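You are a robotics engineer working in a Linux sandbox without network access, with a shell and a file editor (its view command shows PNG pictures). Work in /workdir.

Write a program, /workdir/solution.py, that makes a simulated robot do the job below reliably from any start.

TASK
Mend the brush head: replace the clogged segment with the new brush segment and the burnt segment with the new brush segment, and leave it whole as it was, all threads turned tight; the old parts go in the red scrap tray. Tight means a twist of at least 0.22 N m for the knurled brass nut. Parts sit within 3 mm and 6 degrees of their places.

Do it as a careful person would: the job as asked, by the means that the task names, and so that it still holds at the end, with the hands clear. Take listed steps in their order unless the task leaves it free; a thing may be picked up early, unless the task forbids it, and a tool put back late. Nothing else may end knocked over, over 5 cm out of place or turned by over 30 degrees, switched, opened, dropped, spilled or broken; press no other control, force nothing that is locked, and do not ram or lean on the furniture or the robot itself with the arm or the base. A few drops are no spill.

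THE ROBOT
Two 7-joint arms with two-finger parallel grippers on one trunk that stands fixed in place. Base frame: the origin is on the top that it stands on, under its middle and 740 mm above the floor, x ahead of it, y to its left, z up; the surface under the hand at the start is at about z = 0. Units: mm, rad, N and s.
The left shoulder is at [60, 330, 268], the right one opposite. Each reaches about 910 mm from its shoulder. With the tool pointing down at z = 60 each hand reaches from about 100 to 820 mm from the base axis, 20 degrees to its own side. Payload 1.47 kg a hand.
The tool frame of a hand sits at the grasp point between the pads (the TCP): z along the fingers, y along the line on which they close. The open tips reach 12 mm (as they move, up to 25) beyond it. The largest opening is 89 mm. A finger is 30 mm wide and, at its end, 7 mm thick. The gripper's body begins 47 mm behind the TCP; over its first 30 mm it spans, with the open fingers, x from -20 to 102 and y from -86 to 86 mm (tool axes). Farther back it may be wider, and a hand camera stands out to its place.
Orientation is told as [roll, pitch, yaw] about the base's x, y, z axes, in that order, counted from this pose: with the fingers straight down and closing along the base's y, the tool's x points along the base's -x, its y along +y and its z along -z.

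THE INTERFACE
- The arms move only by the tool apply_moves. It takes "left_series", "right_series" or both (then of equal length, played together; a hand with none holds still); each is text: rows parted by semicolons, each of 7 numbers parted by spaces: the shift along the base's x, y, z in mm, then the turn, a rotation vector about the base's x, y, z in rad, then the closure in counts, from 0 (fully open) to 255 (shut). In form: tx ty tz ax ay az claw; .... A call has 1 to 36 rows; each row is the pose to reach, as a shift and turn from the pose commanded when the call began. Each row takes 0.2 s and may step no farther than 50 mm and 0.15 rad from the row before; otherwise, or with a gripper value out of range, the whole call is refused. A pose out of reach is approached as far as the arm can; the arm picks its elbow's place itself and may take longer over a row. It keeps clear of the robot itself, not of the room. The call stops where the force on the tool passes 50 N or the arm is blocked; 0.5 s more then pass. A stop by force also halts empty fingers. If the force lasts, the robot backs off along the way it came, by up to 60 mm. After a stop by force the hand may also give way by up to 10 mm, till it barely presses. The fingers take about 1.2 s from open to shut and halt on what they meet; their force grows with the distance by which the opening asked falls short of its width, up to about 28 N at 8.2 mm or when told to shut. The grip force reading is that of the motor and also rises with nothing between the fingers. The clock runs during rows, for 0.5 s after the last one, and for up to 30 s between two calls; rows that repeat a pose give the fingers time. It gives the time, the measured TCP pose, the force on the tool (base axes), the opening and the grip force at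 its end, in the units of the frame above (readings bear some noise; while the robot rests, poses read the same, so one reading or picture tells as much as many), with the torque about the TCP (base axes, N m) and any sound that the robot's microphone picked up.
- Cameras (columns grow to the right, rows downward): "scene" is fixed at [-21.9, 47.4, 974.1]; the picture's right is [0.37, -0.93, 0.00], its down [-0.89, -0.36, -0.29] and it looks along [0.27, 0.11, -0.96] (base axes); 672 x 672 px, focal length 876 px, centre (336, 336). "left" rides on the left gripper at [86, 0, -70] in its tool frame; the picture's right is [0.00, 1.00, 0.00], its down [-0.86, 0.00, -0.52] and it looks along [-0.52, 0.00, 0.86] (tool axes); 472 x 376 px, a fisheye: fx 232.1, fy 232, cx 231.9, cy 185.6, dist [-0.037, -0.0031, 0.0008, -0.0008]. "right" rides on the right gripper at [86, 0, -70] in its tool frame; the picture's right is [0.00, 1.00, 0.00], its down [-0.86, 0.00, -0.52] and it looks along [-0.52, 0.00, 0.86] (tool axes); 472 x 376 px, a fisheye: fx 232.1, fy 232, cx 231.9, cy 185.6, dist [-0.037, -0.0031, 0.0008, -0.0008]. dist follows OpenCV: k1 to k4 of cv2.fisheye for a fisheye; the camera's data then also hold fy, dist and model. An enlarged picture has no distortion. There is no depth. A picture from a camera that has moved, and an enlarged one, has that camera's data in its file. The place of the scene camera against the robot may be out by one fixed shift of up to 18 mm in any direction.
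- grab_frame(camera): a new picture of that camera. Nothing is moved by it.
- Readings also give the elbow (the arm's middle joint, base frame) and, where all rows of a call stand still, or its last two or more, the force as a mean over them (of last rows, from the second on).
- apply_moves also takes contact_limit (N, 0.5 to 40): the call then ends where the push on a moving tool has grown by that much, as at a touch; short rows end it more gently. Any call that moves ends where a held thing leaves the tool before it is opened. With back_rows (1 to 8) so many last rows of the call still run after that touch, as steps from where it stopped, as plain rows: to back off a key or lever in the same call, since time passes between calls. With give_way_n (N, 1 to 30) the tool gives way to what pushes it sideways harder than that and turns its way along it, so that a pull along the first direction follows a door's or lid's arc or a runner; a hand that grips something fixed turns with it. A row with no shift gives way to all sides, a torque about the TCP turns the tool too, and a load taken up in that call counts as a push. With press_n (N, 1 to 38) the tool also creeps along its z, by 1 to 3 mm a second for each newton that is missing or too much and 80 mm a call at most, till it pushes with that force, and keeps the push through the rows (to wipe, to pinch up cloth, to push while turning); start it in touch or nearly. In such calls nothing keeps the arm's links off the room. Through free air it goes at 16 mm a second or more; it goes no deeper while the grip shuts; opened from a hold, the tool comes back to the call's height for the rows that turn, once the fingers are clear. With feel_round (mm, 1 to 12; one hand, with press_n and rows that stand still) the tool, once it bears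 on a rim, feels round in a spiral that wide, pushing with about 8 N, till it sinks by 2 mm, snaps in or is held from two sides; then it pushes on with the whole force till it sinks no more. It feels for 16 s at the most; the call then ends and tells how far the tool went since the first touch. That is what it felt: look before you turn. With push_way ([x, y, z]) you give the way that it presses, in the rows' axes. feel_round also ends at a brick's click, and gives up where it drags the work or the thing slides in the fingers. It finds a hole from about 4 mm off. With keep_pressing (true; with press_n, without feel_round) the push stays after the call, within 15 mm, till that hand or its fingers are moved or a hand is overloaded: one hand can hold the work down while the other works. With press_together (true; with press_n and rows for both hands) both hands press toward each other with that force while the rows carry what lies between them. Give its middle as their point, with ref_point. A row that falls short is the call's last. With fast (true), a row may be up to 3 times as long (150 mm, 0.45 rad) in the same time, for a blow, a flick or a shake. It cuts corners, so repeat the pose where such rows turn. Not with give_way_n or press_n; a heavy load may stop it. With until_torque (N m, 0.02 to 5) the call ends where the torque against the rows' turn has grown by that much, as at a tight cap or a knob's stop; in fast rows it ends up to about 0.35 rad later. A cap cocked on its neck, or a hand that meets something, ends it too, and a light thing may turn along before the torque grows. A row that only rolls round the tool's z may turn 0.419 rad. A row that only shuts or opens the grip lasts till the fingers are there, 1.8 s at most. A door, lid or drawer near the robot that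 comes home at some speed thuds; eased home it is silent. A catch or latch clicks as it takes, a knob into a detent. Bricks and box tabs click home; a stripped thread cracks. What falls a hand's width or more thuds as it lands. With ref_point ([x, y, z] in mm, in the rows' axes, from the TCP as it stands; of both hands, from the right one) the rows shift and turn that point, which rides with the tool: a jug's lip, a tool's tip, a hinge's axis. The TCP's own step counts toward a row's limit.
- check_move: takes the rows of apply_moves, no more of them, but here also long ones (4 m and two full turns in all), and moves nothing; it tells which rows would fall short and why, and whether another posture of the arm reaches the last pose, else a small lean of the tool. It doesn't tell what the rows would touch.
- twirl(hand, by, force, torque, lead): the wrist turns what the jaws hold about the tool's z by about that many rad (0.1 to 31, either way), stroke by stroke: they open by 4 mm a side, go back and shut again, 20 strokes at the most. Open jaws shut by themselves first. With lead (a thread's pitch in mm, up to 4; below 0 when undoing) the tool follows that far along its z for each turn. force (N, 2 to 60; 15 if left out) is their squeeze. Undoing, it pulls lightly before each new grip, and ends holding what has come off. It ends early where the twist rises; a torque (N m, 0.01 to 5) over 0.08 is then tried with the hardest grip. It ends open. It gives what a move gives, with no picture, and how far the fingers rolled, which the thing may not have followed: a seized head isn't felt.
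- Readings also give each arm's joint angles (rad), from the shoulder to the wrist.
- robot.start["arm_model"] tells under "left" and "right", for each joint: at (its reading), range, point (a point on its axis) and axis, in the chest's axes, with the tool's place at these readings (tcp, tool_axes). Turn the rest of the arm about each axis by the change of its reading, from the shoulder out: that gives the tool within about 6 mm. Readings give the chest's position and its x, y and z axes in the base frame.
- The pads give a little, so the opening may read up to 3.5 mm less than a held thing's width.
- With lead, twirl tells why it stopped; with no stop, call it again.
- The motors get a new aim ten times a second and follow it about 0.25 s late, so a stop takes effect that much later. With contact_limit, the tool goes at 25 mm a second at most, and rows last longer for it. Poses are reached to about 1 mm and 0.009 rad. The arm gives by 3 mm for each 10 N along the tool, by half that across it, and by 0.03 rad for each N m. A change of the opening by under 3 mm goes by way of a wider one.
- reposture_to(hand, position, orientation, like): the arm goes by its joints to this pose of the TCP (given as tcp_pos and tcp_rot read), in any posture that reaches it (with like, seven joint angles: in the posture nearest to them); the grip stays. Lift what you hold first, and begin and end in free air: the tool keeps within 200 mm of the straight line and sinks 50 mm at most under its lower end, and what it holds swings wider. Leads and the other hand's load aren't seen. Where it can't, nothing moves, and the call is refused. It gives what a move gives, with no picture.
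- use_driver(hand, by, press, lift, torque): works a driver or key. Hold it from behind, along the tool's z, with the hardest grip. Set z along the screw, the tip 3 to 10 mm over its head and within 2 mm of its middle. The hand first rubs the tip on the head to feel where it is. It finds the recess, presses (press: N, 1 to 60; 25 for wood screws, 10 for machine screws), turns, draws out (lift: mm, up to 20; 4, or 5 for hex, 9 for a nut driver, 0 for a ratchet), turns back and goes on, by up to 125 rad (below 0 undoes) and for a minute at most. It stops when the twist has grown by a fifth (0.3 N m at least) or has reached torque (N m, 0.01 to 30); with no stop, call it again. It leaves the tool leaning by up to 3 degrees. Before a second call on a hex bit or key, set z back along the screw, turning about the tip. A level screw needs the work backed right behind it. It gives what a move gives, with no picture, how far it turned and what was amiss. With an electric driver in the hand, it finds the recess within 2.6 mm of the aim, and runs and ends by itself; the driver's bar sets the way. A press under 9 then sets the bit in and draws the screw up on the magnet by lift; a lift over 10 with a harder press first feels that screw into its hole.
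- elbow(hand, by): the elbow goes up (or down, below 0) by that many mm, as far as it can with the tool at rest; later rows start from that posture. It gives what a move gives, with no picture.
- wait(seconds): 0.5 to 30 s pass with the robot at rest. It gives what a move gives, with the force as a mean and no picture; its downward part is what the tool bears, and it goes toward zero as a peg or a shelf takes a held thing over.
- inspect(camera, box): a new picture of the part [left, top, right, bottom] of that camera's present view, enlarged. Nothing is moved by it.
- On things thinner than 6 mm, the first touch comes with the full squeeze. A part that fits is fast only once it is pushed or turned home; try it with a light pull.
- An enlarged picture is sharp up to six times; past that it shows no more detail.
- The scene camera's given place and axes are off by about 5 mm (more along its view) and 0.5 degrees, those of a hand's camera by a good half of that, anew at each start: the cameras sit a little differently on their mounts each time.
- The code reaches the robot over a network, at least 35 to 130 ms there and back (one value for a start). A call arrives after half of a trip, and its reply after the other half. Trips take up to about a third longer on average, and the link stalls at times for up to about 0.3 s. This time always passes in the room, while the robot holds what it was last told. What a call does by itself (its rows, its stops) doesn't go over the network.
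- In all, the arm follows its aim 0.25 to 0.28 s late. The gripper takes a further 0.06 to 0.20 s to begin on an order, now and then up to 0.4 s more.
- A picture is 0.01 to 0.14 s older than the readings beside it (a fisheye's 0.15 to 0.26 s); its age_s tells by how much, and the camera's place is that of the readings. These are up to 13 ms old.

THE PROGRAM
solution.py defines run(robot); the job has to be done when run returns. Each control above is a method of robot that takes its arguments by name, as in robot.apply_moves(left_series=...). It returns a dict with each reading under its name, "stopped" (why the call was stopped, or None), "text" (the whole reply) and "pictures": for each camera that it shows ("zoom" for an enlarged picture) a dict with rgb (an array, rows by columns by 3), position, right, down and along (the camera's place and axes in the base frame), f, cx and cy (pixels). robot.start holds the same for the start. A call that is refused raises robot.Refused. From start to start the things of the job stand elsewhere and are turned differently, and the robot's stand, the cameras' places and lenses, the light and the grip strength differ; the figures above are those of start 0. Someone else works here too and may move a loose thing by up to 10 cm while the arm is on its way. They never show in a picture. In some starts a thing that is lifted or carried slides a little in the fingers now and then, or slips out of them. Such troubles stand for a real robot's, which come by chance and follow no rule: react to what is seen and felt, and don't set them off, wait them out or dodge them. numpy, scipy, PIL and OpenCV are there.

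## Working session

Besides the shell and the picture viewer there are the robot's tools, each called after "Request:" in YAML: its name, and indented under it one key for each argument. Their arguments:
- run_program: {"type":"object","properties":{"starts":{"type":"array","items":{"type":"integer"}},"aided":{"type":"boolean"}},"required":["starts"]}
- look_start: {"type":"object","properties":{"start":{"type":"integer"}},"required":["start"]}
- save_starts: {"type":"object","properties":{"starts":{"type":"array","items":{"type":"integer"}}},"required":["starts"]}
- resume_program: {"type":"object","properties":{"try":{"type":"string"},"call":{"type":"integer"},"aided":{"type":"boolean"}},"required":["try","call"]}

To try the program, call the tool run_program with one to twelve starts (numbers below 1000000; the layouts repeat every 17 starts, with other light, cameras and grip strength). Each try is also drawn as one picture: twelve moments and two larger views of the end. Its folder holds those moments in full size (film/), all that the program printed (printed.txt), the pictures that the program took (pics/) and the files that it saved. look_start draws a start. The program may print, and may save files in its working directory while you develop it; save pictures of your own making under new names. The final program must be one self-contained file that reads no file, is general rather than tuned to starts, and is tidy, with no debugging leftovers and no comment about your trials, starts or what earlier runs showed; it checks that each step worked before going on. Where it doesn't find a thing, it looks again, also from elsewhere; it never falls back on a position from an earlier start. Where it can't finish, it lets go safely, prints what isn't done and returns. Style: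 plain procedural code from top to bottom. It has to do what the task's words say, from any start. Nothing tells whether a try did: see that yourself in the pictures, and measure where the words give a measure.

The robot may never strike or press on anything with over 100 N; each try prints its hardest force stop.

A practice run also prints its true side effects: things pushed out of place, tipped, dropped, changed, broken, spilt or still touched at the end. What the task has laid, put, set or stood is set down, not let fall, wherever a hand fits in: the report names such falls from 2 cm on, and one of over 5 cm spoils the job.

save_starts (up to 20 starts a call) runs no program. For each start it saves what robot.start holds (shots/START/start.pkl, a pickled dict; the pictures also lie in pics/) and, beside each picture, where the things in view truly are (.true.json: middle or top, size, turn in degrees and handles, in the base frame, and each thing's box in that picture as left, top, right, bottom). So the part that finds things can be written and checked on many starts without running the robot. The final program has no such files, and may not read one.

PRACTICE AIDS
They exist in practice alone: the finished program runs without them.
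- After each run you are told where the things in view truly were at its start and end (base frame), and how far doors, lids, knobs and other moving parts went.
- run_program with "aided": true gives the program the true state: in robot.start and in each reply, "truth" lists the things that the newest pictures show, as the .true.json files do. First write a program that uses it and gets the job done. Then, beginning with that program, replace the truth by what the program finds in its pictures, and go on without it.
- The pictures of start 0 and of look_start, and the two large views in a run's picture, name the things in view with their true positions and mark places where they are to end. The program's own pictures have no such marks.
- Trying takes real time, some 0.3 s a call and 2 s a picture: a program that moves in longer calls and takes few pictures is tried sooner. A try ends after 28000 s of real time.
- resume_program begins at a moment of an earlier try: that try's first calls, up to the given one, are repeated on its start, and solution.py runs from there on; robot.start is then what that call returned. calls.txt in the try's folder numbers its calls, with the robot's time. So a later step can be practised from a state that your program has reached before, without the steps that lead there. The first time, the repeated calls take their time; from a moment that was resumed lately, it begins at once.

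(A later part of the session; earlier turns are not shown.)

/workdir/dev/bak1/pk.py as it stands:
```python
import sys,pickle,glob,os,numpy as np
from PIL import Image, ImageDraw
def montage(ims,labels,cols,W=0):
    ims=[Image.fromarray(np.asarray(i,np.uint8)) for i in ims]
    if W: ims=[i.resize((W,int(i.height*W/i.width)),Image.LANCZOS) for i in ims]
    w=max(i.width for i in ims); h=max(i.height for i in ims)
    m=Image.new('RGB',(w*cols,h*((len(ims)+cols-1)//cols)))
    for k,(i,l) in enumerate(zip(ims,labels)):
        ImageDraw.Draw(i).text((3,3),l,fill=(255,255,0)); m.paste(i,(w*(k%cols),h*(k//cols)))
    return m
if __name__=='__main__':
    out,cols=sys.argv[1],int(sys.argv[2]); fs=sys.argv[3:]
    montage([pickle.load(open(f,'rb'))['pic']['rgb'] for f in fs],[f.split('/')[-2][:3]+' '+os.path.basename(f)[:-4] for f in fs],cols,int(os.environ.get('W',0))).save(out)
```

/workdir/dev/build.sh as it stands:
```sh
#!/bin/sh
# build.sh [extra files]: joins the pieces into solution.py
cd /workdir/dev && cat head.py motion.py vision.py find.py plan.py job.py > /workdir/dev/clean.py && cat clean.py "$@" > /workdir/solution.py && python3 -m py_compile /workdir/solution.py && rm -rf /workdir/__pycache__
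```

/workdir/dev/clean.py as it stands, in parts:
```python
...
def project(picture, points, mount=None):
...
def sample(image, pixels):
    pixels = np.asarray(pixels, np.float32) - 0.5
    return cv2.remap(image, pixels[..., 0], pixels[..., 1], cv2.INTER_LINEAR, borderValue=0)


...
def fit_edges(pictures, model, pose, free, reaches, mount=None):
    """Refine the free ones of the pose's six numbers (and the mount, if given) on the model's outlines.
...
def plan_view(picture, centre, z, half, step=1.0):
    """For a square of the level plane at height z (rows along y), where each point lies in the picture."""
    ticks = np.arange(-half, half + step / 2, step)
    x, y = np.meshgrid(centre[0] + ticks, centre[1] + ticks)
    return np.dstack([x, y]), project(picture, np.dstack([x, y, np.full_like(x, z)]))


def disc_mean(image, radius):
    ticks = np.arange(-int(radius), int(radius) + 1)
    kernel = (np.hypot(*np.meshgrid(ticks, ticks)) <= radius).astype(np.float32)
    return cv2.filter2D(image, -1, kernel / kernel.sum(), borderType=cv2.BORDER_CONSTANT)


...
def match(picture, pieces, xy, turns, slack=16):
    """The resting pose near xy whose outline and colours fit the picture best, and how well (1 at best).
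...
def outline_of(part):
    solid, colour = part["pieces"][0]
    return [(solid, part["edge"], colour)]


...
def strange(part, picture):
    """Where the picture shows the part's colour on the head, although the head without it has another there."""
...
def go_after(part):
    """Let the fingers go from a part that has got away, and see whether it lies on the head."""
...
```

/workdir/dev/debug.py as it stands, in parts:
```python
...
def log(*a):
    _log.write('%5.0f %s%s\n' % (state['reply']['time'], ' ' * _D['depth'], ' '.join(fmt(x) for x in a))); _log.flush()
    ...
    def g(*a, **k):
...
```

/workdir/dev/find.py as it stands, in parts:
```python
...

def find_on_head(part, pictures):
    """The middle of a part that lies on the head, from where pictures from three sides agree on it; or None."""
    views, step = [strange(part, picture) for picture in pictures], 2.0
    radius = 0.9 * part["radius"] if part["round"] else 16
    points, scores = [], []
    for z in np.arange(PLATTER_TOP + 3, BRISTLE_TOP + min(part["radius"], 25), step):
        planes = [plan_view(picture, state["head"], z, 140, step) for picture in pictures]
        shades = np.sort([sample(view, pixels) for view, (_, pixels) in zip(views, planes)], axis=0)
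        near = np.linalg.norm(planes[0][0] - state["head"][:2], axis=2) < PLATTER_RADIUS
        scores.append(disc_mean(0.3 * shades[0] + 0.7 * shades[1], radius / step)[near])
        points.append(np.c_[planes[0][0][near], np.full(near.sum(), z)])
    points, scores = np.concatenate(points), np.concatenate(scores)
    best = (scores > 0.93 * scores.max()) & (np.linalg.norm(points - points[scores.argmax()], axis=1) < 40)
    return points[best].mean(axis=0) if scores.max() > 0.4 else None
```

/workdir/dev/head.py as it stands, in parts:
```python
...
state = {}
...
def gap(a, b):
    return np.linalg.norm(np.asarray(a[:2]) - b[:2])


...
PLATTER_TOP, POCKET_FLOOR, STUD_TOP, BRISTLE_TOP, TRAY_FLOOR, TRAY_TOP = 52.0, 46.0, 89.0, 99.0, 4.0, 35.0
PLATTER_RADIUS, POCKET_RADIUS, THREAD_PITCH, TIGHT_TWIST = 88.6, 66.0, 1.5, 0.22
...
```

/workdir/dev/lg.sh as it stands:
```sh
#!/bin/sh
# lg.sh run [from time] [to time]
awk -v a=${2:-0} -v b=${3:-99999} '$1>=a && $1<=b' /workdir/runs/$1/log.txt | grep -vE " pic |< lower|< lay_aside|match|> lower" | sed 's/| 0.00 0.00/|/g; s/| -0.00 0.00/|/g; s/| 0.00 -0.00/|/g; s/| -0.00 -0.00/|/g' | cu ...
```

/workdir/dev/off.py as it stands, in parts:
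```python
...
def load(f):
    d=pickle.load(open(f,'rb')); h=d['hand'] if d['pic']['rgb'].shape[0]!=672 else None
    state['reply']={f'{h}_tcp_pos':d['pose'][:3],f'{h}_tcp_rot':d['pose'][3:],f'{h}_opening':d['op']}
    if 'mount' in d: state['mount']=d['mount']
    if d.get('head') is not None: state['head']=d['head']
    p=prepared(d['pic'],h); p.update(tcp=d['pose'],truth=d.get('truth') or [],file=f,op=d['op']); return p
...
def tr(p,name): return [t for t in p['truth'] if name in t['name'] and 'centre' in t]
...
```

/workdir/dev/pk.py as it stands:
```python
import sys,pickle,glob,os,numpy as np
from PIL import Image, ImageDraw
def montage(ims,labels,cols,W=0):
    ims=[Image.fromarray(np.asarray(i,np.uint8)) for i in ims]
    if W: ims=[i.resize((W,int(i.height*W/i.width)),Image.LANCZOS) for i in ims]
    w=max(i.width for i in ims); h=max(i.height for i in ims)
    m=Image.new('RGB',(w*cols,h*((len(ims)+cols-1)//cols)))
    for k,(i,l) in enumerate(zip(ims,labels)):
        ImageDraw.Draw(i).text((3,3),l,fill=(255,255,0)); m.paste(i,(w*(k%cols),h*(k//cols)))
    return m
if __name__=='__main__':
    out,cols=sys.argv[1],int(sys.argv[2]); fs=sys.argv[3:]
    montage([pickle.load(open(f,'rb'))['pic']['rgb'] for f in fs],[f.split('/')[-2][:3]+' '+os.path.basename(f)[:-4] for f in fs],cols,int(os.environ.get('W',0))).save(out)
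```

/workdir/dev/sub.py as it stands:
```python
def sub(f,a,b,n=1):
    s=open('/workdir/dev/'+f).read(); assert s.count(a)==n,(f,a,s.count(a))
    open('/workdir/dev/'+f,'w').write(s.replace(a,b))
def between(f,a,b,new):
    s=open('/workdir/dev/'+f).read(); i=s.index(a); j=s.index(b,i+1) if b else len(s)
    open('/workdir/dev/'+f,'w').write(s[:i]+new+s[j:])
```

```bash
cd /workdir; cat > dev/studstat.py <<'E'
import glob,re,sys
for name in ('put_on_stud washer','put_on_stud clamp disc','start_nut brass nut'):
    out=[]
    for f in sorted(glob.glob('/workdir/runs/%s*/log.txt'%sys.argv[1])):
        L=open(f).read().split('\n')
        for i,l in enumerate(L):
            if '> '+name in l:
                s=[]
                for m in L[i+1:]:
                    if '< centre_over_stud [' in m: g=[float(x) for x in re.findall(r'-?[\d.]+',m.split('[')[1])[:3]]
                    if re.match(r' *\d+ +feel \d',m) and ' 6.00 ' not in m: s.append('%.0f'%(float(m.split(' z ')[1].split()[0])-g[2]))
                    if 'feel_round [' in m: p=[float(x) for x in re.findall(r'-?[\d.]+',m.split('[')[1])[:3]]; s.append('R(%.1f,%.1f)'%(p[0]-g[0],p[1]-g[1]))
                    if name.split()[0] in m: break
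                if s: out.append(' '.join(s))
    print(name,len(out),'; '.join(out))
E
python3 dev/studstat.py '02[2468]'; W=250 dev/lg.sh 028_start5011 273 300 | tail -9 | cut -c1-220; W=250 dev/lg.sh 028_start5005 661 700 | tail -6 | cut -c1-220
```

```text
put_on_stud washer 35 0; 0; 15 R(0.3,-0.4) -1; -0; -0; -0; 1; 0; 0; 0; -1; -1; 0; 0; 18 R(-0.5,0.8) 13 R(-0.3,-0.4) 13 R(-0.3,-0.7) 12 R(-0.3,-1.2) -66; 17 R(-1.6,-1.5) -0; 0; 0; 1; -0; -0; -0; 0; -0; 0; 1; 18 R(-0.9,-2.3) -0; -0; 0; 18 R(1.0,-0.8) 10 R(12.8,-8.4) -0; 16 R(-1.3,1.2) -0; 17 R(-1.6,1.1) -1; 2; 0; -1
put_on_stud clamp disc 38 -2; -2; -2; -2; -2; -2; -2; 18 R(0.4,0.1) -2; 9 R(-0.7,0.8) -3; -2; -2; 9 R(0.6,-1.7) -3; 18 R(-1.1,0.5) -2; -1; -2; -2; -2; -2; -2; -2; 16 R(-1.4,0.3) -3; 10 R(-0.6,0.4) -1; 18 R(0.1,0.2) -2; -2; -2; -2; -2; -2; 10 R(-0.8,-0.8) -2; -2; -2; -2; -2; -2; -1; -2; -2; 17 R(0.4,0.0) -2
start_nut brass nut 33 1; 0; 2; -0; 1; 0; -0; 1; 0; -1; 2; -1; -1; 1; -0; 0; -0; -1; 0; -0; 1; 0; -0; 0; 0; -0; 1; 1; 0; -0; -0; 0; 0
  280 > take_turn right
  281  check_move: right hand would fall short: row 1.., 7 (row 1: the arm would meet the other arm; short by 27.0 mm and 0.0 rad; no clear posture r
  281  REPLY apply_moves {} stopped= None | 
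  282  REPLY apply_moves {} stopped= None | 
  283 ! take_turn OutOfReach the right hand cannot reach where it has to go
  283 > stand_back
  284  check_move: right hand would fall short: row 1.., 7 (row 1: the arm would meet the other arm; short by 19.0 mm and 0.0 rad; no clear posture r
  284  REPLY apply_moves {} stopped= None | 
  285  REPLY apply_moves {} stopped= None | 
  661  < search False
  661  > take_turn right
  663   REFUSED reposture_to it found no way there; nothing moved
  663  ! take_turn Refused it found no way there; nothing moved
  663 ! pick_from_bench Refused it found no way there; nothing moved
  663 > stand_back
```

```bash
cd /workdir; cat > dev/t.py <<'E'
exec(open('/workdir/dev/off.py').read())
ims=[];lab=[]
for f in sorted(glob.glob(R+'028_start5011/s*.pkl'))[5:]:
    p=load(f); t=tr(p,'washer')
    if t:
        c=project(p,np.array(t[0]['centre'])); s=p['f']*70/np.linalg.norm(p['position']-t[0]['centre'])
        if np.all(c>0) and np.all(c<p['rgb'].shape[1::-1]):
            ims.append(cv2.resize(cv2.getRectSubPix(p['rgb'],(int(2*s),)*2,tuple(c)),(250,250))); lab.append(f[-14:-4]+str(t[0]['centre'][2]))
for f in sorted(glob.glob(R+'028_start5007/s*go_after.pkl'))[:3]:
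    p=load(f); d=pickle.load(open(f,'rb')); state['parts']=d['parts']; w=[q for q in d['parts'] if q['name']=='washer'][0]
    print(fit_edges([p],outline_of(w),w['seat'],[2],(4,2,1)))
    ims.append(cv2.resize(p['rgb'][110:360,110:360],(250,250))); lab.append('seat'); ims.append(np.dstack([strange(w,p)[110:360,110:360]*255]*3)); lab.append('')
montage(ims[:18],lab,6).save('/workdir/pics/a.png')
E
python3 dev/t.py
```

```text
(array([ 363.8 , -130.97,   72.82,    0.  ,    0.  ,    0.  ]), None, np.float64(0.89))
(array([ 363.8 , -130.97,   71.9 ,    0.  ,    0.  ,    0.  ]), None, np.float64(0.84))
(array([ 363.8 , -130.97,   72.26,    0.  ,    0.  ,    0.  ]), None, np.float64(0.83))
```

View /workdir/pics/a.png

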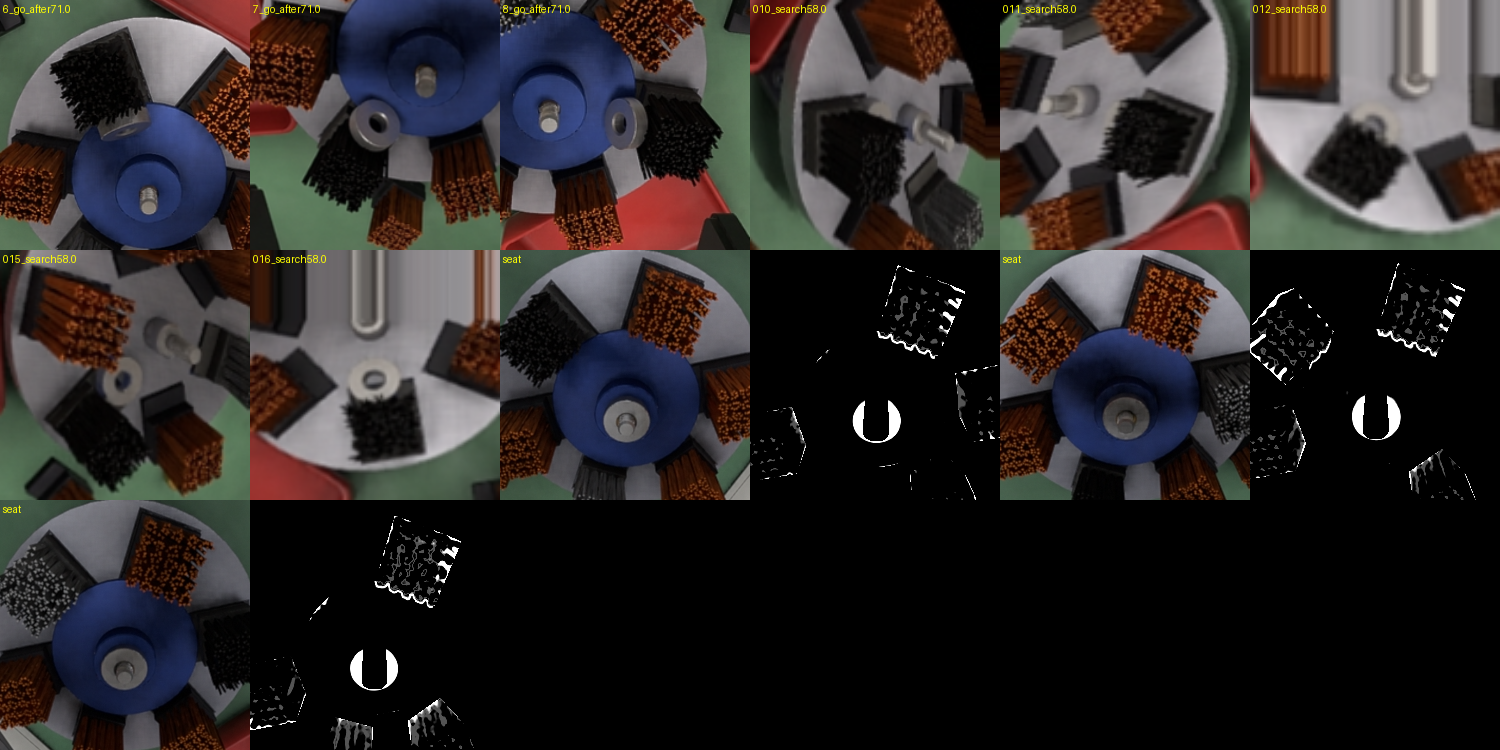

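```bash
cd /workdir/dev; cat > t.py <<'E'
from sub import *
between('find.py','def find_on_head(',None,'''def ringed(picture, pixels):
    """For each place of a plan view in mm steps, how much of a washer's two edges shows round it."""
    down, across = np.gradient(cv2.GaussianBlur(sample(picture["maps"]["brightness"], pixels), (0, 0), 0.7))
    field = (across + 1j * down) ** 2 / (across ** 2 + down ** 2 + 0.015 ** 2)
    offset = np.arange(-16, 17) + 1j * np.arange(-16, 17)[:, None]
    weight = sum(np.exp(-((np.abs(offset) - radius) / 0.7) ** 2) for radius in (6.5, 14))
    kernel = weight / weight.sum() * np.exp(2j * np.angle(offset))
    return cv2.filter2D(field.real, -1, kernel.real) + cv2.filter2D(field.imag, -1, kernel.imag)


def find_on_head(part, pictures):
    """The middle of a part that lies on the head, from where pictures from three sides agree on it; or None."""
    views, radius = [strange(part, picture) for picture in pictures], 0.9 * part["radius"] if part["round"] else 16
    points, scores = [], []
    for z in np.arange(PLATTER_TOP + 3, BRISTLE_TOP + min(part["radius"], 25), 2.0):
        planes = [plan_view(picture, state["head"], z, 135) for picture in pictures]
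        shades = np.sort([sample(view, pixels) for view, (_, pixels) in zip(views, planes)], axis=0)
        score = disc_mean(0.3 * shades[0] + 0.7 * shades[1], radius)
        if part["name"] == "washer":
            rings = np.sort([ringed(picture, plan_view(picture, state["head"], z + 4, 135)[1]) for picture in pictures], axis=0)
            score = np.maximum(score, 0.75 * (rings[1] + rings[2]))
        near = np.linalg.norm(planes[0][0] - state["head"][:2], axis=2) < PLATTER_RADIUS
        scores.append(score[near])
        points.append(np.c_[planes[0][0][near], np.full(near.sum(), z)])
    points, scores = np.concatenate(points), np.concatenate(scores)
    best = (scores > 0.93 * scores.max()) & (np.linalg.norm(points - points[scores.argmax()], axis=1) < 40)
    return points[best].mean(axis=0) if scores.max() > 0.4 else None


''')
E
python3 t.py; cd ..; dev/build.sh; cat > dev/t2.py <<'E'
exec(open('/workdir/dev/off.py').read())
src=open('/workdir/dev/find.py').read(); src=src[src.index('def find_on_head'):].replace('return points[best].mean(axis=0) if scores.max() > 0.4 else None','return points[best].mean(axis=0), scores.max(), max(M)').replace('points, scores = [], []','points, scores, M = [], [], [0]').replace('score = np.maximum(score,','M.append(score.max()); score = np.maximum(score,')
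exec(src)
from multiprocessing import Pool
def one(f):
    n=int(f.split('/')[-1][1:4]); run=f.split('/')[-2]
    ps=[L(run,n+k) for k in range(3)]; d=pickle.load(open(ps[0]['file'],'rb')); state['parts']=d['parts']
    lost=[p for p in d['parts'] if p['fallen'] and p['place']=='bench' and not p['known']]
    if len(lost)!=1: return ''
    part=lost[0]; t0=time.time(); r=find_on_head(part,ps); T=[t for p in ps for t in tr(p,part['name'].split()[-1])]
    t=min(T,key=lambda t:np.linalg.norm(t['centre']-r[0]))['centre'] if T else [0,0,0]
    return '%s %s %s sc %.2f col %.2f %s'%(run[-7:],part['name'][:6],'HEAD' if gap(t,state['head'])<89 and t[2]>50 else 'off',r[1],r[2],np.round(r[0]-t) if gap(t,state['head'])<89 else '')
fs=[]
for run in sorted(glob.glob(R+sys.argv[1]+'*')):
    fs+=sorted(glob.glob(run+'/s*go_after.pkl'))[::3][:4]
with Pool(8) as P: print('\n'.join(sorted([x for x in P.map(one,fs) if x],key=lambda s:(s.split()[1:3],s[s.index('sc'):]))))
E
nproc; time python3 dev/t2.py '02[468]' | awk '{printf "%s | ", $0} NR%3==0{print ""}'
```

```text
2
start35 brass  HEAD sc 0.63 col 0.00 [-2. -1.  3.] | start36 brass  HEAD sc 0.63 col 0.00 [1. 1. 1.] | start39 brass  HEAD sc 0.71 col 0.00 [-0. -0. -7.] | 
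start43 brass  HEAD sc 0.73 col 0.00 [-1.  1.  3.] | start39 burnt  HEAD sc 0.75 col 0.00 [ -6.  39. -15.] | start35 clamp  HEAD sc 0.77 col 0.00 [ 1.  2. -3.] | 
start35 clamp  HEAD sc 0.77 col 0.00 [ 1.  3. -3.] | start50 clamp  HEAD sc 0.78 col 0.00 [  1.  -3. -39.] | start39 clamp  HEAD sc 0.96 col 0.00 [-1. -0. -3.] | 
start51 clamp  off sc 0.00 col 0.00  | start42 clogge off sc 0.66 col 0.00  | start42 clogge off sc 0.66 col 0.00  | 
start42 clogge off sc 0.67 col 0.00  | start42 clogge off sc 0.68 col 0.00  | start50 good s off sc 0.00 col 0.00  | 
start44 good s HEAD sc 0.98 col 0.00 [ -2.  -9. -13.] | start44 good s HEAD sc 0.98 col 0.00 [ -2.  -9. -13.] | start44 good s HEAD sc 0.98 col 0.00 [ -2.  -9. -13.] | 
start44 good s HEAD sc 0.98 col 0.00 [ -2. -10. -13.] | art5011 washer HEAD sc 0.80 col 0.44 [-0. -1. -4.] | start50 washer HEAD sc 0.81 col 0.81 [-1.  1. -3.] | 
art5007 washer HEAD sc 1.23 col 0.25 [-1.  0. -1.] | art5001 washer HEAD sc 1.23 col 0.29 [-0. -0.  0.] | start39 washer HEAD sc 1.27 col 0.83 [-1.  0. -2.] | 
art5005 washer HEAD sc 1.28 col 0.24 [-0. -1. -1.] | art5008 washer HEAD sc 1.28 col 0.86 [-1. -1. -1.] | start35 washer HEAD sc 1.30 col 0.83 [-0. -1. -2.] | 
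start65 washer HEAD sc 1.31 col 0.83 [-1.  1. -1.] | art5003 washer HEAD sc 1.33 col 0.82 [ 0. -1. -1.] | start47 washer HEAD sc 1.38 col 0.78 [-0.  1.  0.] | 
start43 washer HEAD sc 1.39 col 0.82 [ 0.  1. -2.] | start36 washer HEAD sc 1.40 col 0.86 [-1.  1. -2.] | start51 washer HEAD sc 1.42 col 0.86 [-0. -1. -1.] | 
art5006 washer off sc 0.53 col 0.05  | art5009 washer off sc 0.53 col 0.07  | art5006 washer off sc 0.54 col 0.03  | 
start25 washer off sc 0.54 col 0.05  | start25 washer off sc 0.54 col 0.06  | art5006 washer off sc 0.55 col 0.04  | 
art5003 washer off sc 0.55 col 0.05  | art5010 washer off sc 0.55 col 0.06  | start25 washer off sc 0.56 col 0.05  | 
art5009 washer off sc 0.56 col 0.07  | start25 washer off sc 0.57 col 0.05  | art5003 washer off sc 0.58 col 0.04  | 
art5006 washer off sc 0.58 col 0.04  | art5009 washer off sc 0.58 col 0.06  | start47 washer off sc 0.59 col 0.05  | 
start47 washer off sc 0.59 col 0.05  | art5010 washer off sc 0.59 col 0.06  | art5002 washer off sc 0.59 col 0.07  | 
start47 washer off sc 0.60 col 0.04  | art5004 washer off sc 0.60 col 0.05  | art5005 washer off sc 0.60 col 0.05  | 
art5002 washer off sc 0.60 col 0.06  | art5001 washer off sc 0.61 col 0.04  | art5004 washer off sc 0.61 col 0.05  | 
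art5004 washer off sc 0.61 col 0.06  | art5010 washer off sc 0.61 col 0.06  | art5010 washer off sc 0.62 col 0.05  | 
art5002 washer off sc 0.62 col 0.07  | art5008 washer off sc 0.65 col 0.03  | art5008 washer off sc 0.66 col 0.04  | <string>:17: RuntimeWarning: Mean of empty slice.
numpy/_core/_methods.py:136: RuntimeWarning: invalid value encountered in divide
  ret = um.true_divide(
<string>:17: RuntimeWarning: Mean of empty slice.
numpy/_core/_methods.py:136: RuntimeWarning: invalid value encountered in divide
  ret = um.true_divide(

real	0m54.350s
user	1m45.032s
sys	0m1.707s
```

```bash
cd /workdir; ls; ls dev; wc -l dev/*.py; cat dev/head.py dev/motion.py
```

```text
dev
pics
runs
shots
solution.py
start0
summ.py
bak1
base.py
build.sh
clean.py
collect.py
debug.py
drops.py
exp1.py
exp2.py
exp3.py
find.py
head.py
job.py
lay.py
lg.sh
mont.py
motion.py
motion_old.py
off.py
parts.py
pk.py
plan.py
plans.txt
show.sh
skel.py
studstat.py
sub.py
sum.sh
t.py
t2.py
vision.py
    82 dev/base.py
  1489 dev/clean.py
    70 dev/collect.py
    93 dev/debug.py
    23 dev/drops.py
    49 dev/exp1.py
    21 dev/exp2.py
     9 dev/exp3.py
   139 dev/find.py
   149 dev/head.py
   645 dev/job.py
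    14 dev/lay.py
    12 dev/mont.py
   193 dev/motion.py
   176 dev/motion_old.py
    29 dev/off.py
    21 dev/parts.py
    13 dev/pk.py
   135 dev/plan.py
   146 dev/skel.py
    15 dev/studstat.py
     6 dev/sub.py
    31 dev/t.py
    16 dev/t2.py
   228 dev/vision.py
  3804 total
"""Mend the brush head.

The nut, the washer and the clamp disc come off and are laid aside; the clogged and the burnt segment are
changed for the two spare ones and go into the scrap tray; disc, washer and nut go back, and the nut is turned
tight. A pose is [x, y, z, roll, pitch, yaw] in the base frame; a part's pose is that of the middle of its
underside (for a segment: under its bristles, with x pointing from toe to heel).
"""
from functools import lru_cache
from itertools import product

import cv2
import numpy as np
from scipy.ndimage import distance_transform_edt, gaussian_filter1d
from scipy.optimize import least_squares
from scipy.spatial.transform import Rotation

state = {}


class Trouble(Exception):
    """A step cannot be finished."""


class Dropped(Trouble):
    """The part at work has slipped out of the hand, or is not where it was let go."""


class OutOfReach(Trouble):
    """The arm cannot get there from its present posture."""


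# ---------------------------------------------------------------- geometry
def wrap(angle):
    return (angle + np.pi) % (2 * np.pi) - np.pi


def unit(angle):
    return np.array([np.cos(angle), np.sin(angle)])


def gap(a, b):
    return np.linalg.norm(np.asarray(a[:2]) - b[:2])


def at(xy, z, yaw=0.0, pitch=0.0):
    return np.array([xy[0], xy[1], z, 0.0, pitch, yaw])


def at_height(pose, z):
    return np.r_[pose[:2], z, pose[3:]]


def turn_of(angles):
    return Rotation.from_euler("xyz", angles).as_matrix()


def frame(pose):
    return np.r_[np.c_[turn_of(pose[3:]), pose[:3]], [[0, 0, 0, 1]]]


def pose_of(matrix):
    return np.r_[matrix[:3, 3], Rotation.from_matrix(matrix[:3, :3]).as_euler("xyz")]


def placed(points, pose):
    return points @ turn_of(pose[3:]).T + pose[:3]


def ring(radius, *heights):
    return np.array([[*radius * unit(a), z] for z in heights for a in np.arange(72) * np.pi / 36])


def brick(x0, x1, y0, y1, *heights):
    return np.array([[x, y, z] for x in (x0, x1) for y in (y0, y1) for z in heights], float)


# ---------------------------------------------------------------- the parts (mm)
NUT = np.r_[ring(17, 5, 15), ring(16, 4, 16)]
WASHER = np.r_[ring(14, 0.6, 7.4), ring(13.4, 0, 8)]
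DISC, HUB = ring(48.4, 2.2, 4.7), ring(20, 0, 18)
FOOT, BLOCK = brick(-28, 16, -17, 17, 1, 8), brick(-16, 16, -17, 17, 8, 18)
BRISTLES, WORN_BRISTLES = brick(-15.5, 15.5, -15.5, 15.5, 18, 52), brick(-14, 14, -15.5, 15.5, 18, 49)
TRAY = np.r_[brick(-85, 85, -65, 65, 35), brick(-77, 77, -57, 57, 0)]
PLATTER_TOP, POCKET_FLOOR, STUD_TOP, BRISTLE_TOP, TRAY_FLOOR, TRAY_TOP = 52.0, 46.0, 89.0, 99.0, 4.0, 35.0
PLATTER_RADIUS, POCKET_RADIUS, THREAD_PITCH, TIGHT_TWIST = 88.6, 66.0, 1.5, 0.22
PLATTER, STUD = ring(PLATTER_RADIUS, PLATTER_TOP), ring(6, PLATTER_TOP, STUD_TOP)
POCKET = brick(-29.5, 17.5, -18.5, 18.5, PLATTER_TOP)

# pieces: convex solids with their colours; edge: the shade its outline shows in; width: between the pads;
# hold: the TCP over its underside; home: its underside's height on the head.
SEGMENT = {"round": False, "radius": 33, "top": 53, "width": 32, "hold": 47.0, "home": POCKET_FLOOR}
WORN = {"pieces": [(WORN_BRISTLES, "grey"), (BLOCK, "grey"), (FOOT, "grey")], "worn": True, **SEGMENT}
KINDS = {
    "brass nut": {"pieces": [(NUT, "brass")], "edge": "redness", "round": True,
                  "radius": 17, "top": 16, "width": 33, "hold": 26.0, "home": 80.0},
    "washer": {"pieces": [(WASHER, "grey")], "edge": "redness", "round": True,
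               "radius": 14, "top": 8, "width": 28, "hold": 25.9, "home": 72.0},
    "clamp disc": {"pieces": [(DISC, "blue"), (HUB, "blue")], "edge": "blueness", "round": True,
                   "radius": 49, "top": 18, "width": 39, "hold": 29.8, "home": 54.0},
    "good segment": {"pieces": [(BRISTLES, "orange"), (BLOCK, "dark"), (FOOT, "dark")], **SEGMENT},
    "clogged segment": WORN,
    "burnt segment": WORN,
}


def new_part(name, pose, place):
    """place is "head" (in its seat), "astray" (loose on the head), "bench", "hand" or "tray".

    "known" says whether the pose is good enough to grip by, "fallen" whether it may lie any way up; "scores" adds
    up how well each way fitted since it was last touched, and "spoilt" lists the grips that have failed since."""
    part = {"worn": False, **KINDS[name], "name": name, "pose": pose, "seat": pose.copy() if place == "head" else None,
            "place": place, "known": place == "head", "fallen": False, "rest": np.eye(4), "scores": 0.0, "spoilt": []}
    state["parts"].append(part)
    return part


def pocket_pose(index):
    yaw = state["head"][5] + index * np.pi / 3
    return at(state["head"][:2] + POCKET_RADIUS * unit(yaw), POCKET_FLOOR, yaw)


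def corners_of(part):
    return np.concatenate([solid for solid, _ in part["pieces"]])


def middle_of(part, pose):
    return placed(np.array([0, 0, 0.56 * part["top"]]), pose)


def upright(part):
    return turn_of(part["pose"][3:])[2, 2] > 0.9


def finger_solids(opening):
    """What the fingers and their links may hide, in the frame of a hand's pose."""
    return [brick(-15, 15, side * opening / 2, side * (opening / 2 + thickness), low, high)
            for side in (-1, 1) for thickness, low, high in ((8, -24.5, 0), (16, -6, 20), (40, 20, 50))]


@lru_cache
def hand_points(opening):
    """Points on the fingers, under the camera (at -x) and round the wrist, in the frame of a hand's pose."""
    backs = {6: (7.5, 15, 21, 32), 15: (7.5, 7.5, 12, 32)}
    fingers = [[x, side * (opening / 2 + out), z] for x in (-15, -6, 6, 15) for side in (-1, 1)
               for z in np.linspace(-24.5, 31.5, 9) for out in (0, np.interp(z, (-24.5, -14, 14, 31), backs[abs(x)]))]
    camera = [[x, y, 47] for x in np.linspace(-102, 20, 9) for y in np.linspace(-22, 22, 4)]
    return np.r_[fingers, camera, ring(44, 50)[::3], ring(55, 150, 270)[::4]]


# ---------------------------------------------------------------- moving the hand at work
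SHOULDER = {"left": np.array([60.0, 330.0]), "right": np.array([60.0, -330.0])}
OTHER = {"left": "right", "right": "left"}
MIRROR = {"left": 1.0, "right": -1.0}
FULL_OPENING, NEAR_REACH, FAR_REACH, TRAVEL_HEIGHT, WRIST_RANGE = 89.0, 205.0, 695.0, 162.0, 2.5


def reading(name):
    return np.array(state["reply"][f"{state['hand']}_{name}"], float)


def measured():
    return np.r_[reading("tcp_pos"), reading("tcp_rot")]


def aim():
    return state["aim"][state["hand"]]


def set_aim(pose):
    state["aim"][state["hand"]] = np.array(pose, float)


def bearing(xy, hand=None):
    x, y = xy[:2] - SHOULDER[hand or state["hand"]]
    return np.arctan2(y, x)


def span(xy, hand=None):
    return gap(xy, SHOULDER[hand or state["hand"]])


def wrist(pose, hand=None):
    """The last joint's angle at a pose; 0 has the camera on the side away from the shoulder."""
    return wrap(pose[5] - bearing(pose, hand) + np.pi)


def with_wrist(xy, z, angle):
    return at(xy, z, bearing(xy) + np.pi + angle)


def series(poses):
    rows, last = [], np.zeros(3)
    for pose in poses:
        turn = Rotation.from_matrix(turn_of(pose[3:]) @ turn_of(aim()[3:]).T).as_rotvec()
        axis = turn / max(np.linalg.norm(turn), 1e-9)
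        last = turn + 2 * np.pi * round((last - turn) @ axis / (2 * np.pi)) * axis
        numbers = " ".join(f"{v:.4f}" for v in np.r_[pose[:3] - aim()[:3], last])
        rows.append(f"{numbers} {state['claw'][state['hand']]}")
    return {f"{state['hand']}_series": "; ".join(rows)}


def pause(seconds=0.5):
    state["reply"] = state["robot"].wait(seconds=seconds)


def play(poses, **options):
    """Send the hand through the poses; returns why it stopped early, or None."""
    while len(poses):
        origin, batch, poses = aim(), poses[:36], poses[36:]
        state["reply"] = state["robot"].apply_moves(**series(batch), **options)
        stop = state["reply"]["stopped"] or ("out of reach" if "out of reach" in state["reply"]["text"] else None)
        if stop and "contact_limit" in options:
            set_aim(at_height(origin, measured()[2]))
        else:
            set_aim(measured() if stop or "press_n" in options else batch[-1])
        if state["held"] and (reading("opening") < state["held"]["pinch"] - 8 or "left the" in (stop or "")):
            name, state["held"] = state["held"]["name"], None
            raise Dropped(f"the {name} slipped out of the fingers")
        if stop:
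            return stop
    return None


def path(start, goal, shares):
    """Poses between two poses, round the arm's own foot and within the wrist's range."""
    first, last = wrist(start), wrist(goal)
    if start is aim():
        joint = MIRROR[state["hand"]] * reading("joint angles")[6]
        first = joint + wrap(first - joint)
    if abs(last) > 2.9 and abs(wrap(last - first)) < 0.5:
        last = first + wrap(last - first)
    change = goal - start
    change[5] = last - first + wrap(bearing(goal) - bearing(start))
    nearest = min(span(start), span(goal), 300.0)
    poses = [start + share * change for share in shares]
    for pose in poses:
        pose[:2] = SHOULDER[state["hand"]] + unit(bearing(pose)) * max(span(pose), nearest)
    return poses


def move(goal, step=22.0):
    """An eased move through free air."""
    for _ in range(2):
        rates = 30 * np.diff(path(aim(), goal, np.linspace(0, 1, 31)), axis=0)
        count = 3 + int(max(np.linalg.norm(rates[:, :3], axis=1).max() / step, np.linalg.norm(rates[0, 3:]) / 0.075))
        s = np.minimum(np.arange(1, count + 2) / count, 1)
        stop = play(path(aim(), goal, s ** 3 * (10 - 15 * s + 6 * s * s)))
        if stop is None:
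            drift = measured() - aim()
            return set_aim(aim() + 0.25 * np.r_[drift[:3], wrap(drift[3:])])
        if stop != "out of reach":
            raise Trouble(f"the {state['hand']} hand was stopped on its way: {stop}")
    raise OutOfReach(f"the {state['hand']} hand cannot reach where it has to go")


def move_z(z, step=22.0):
    move(at_height(aim(), z), step)


def rise():
    """Leave the way the hand came, up to the height at which it travels."""
    while state["way_out"]:
        move(state["way_out"].pop())
    if aim()[2] < TRAVEL_HEIGHT - 3:
        move_z(TRAVEL_HEIGHT, 14.0)


def climb(z):
    """Go high up, drawing the arm in if it is stretched or has the other one over it."""
    rise()
    if aim()[2] < z - 3:
        far, near = (np.r_[SHOULDER[state["hand"]] + unit(bearing(aim())) * min(span(aim()), radius), z, aim()[3:]]
                     for radius in (500, 300))
        for waypoint in [far] if reachable([far]) else [at_height(near, aim()[2]), near]:
            move(waypoint)


def settle(goal, tolerance=0.8):
    """Nudge the hand until it reads the place asked for, unless something is in its way."""
    for _ in range(8):
        error = goal[:3] - measured()[:3]
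        if np.linalg.norm(error * [1, 1, 0.8]) < tolerance or np.linalg.norm(reading("ft_force")) > 8:
            break
        play([aim() + np.r_[0.6 * error, 0, 0, 0]])


def feel(z, limit=4.0, slow=np.inf):
    """Go straight up or down to z, slowly over the last `slow` mm; True if a touch ended the move."""
    way, left, poses = np.sign(z - aim()[2]), abs(z - aim()[2]), []
    while left > 0:
        left = max(0.0, left - (2.0 if left <= slow else 5.0))
        poses.append(at_height(aim(), z - way * left))
    return bool(play(poses, contact_limit=limit))


def feel_round():
    """Slide the held part about under a light push until it sinks in."""
    play([aim()] * 3, press_n=10, feel_round=4)
    play([aim() + [0, 0, 2, 0, 0, 0]] * 2)


def jaws(opening):
    claw = int(round(255 * (1 - opening / FULL_OPENING)))
    if claw != state["claw"][state["hand"]]:
        state["claw"][state["hand"]] = claw
        play([aim()] * 2)


def reachable(goals):
    poses, start = [], aim()
    for goal in goals:
        poses += path(start, goal, np.linspace(0, 1, 8)[1:])
        start = poses[-1]
    return "fall short" not in state["robot"].check_move(**series(poses))["text"]


def swing(direction, radius, z, joint=0.0):
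    """Go by the joints to a pose with the elbow straight above the arm's line."""
    hand = state["hand"]
    like = [-MIRROR[hand] * direction, -0.3, 0.0, 1.9, 0.0, 1.6, MIRROR[hand] * joint]
    goal = at(SHOULDER[hand] + radius * unit(direction), z, wrap(joint + direction - np.pi))
    state["reply"] = state["robot"].reposture_to(
        hand=hand, position=goal[:3].tolist(), orientation=goal[3:].tolist(), like=like)
    set_aim(measured() if state["reply"]["stopped"] else goal)
    if state["reply"]["stopped"]:
        raise Trouble(f"the {hand} arm was stopped on its way: {state['reply']['stopped']}")


def take_turn(hand):
    """Draw the other arm out of the way and bring this one over the bench."""
    head = state["head"]
    state["hand"] = OTHER[hand]
    climb(400)
    if span(head) < 290:
        swing(MIRROR[state["hand"]] * 2.77, 450, 400)
    else:
        swing(bearing(head), 220, 540, MIRROR[state["hand"]] * 1.5)
    state["hand"] = hand
    climb(400)
    swing(bearing(head), np.clip(span(head) - 60, 280, 500), 420, -np.pi / 2)
```

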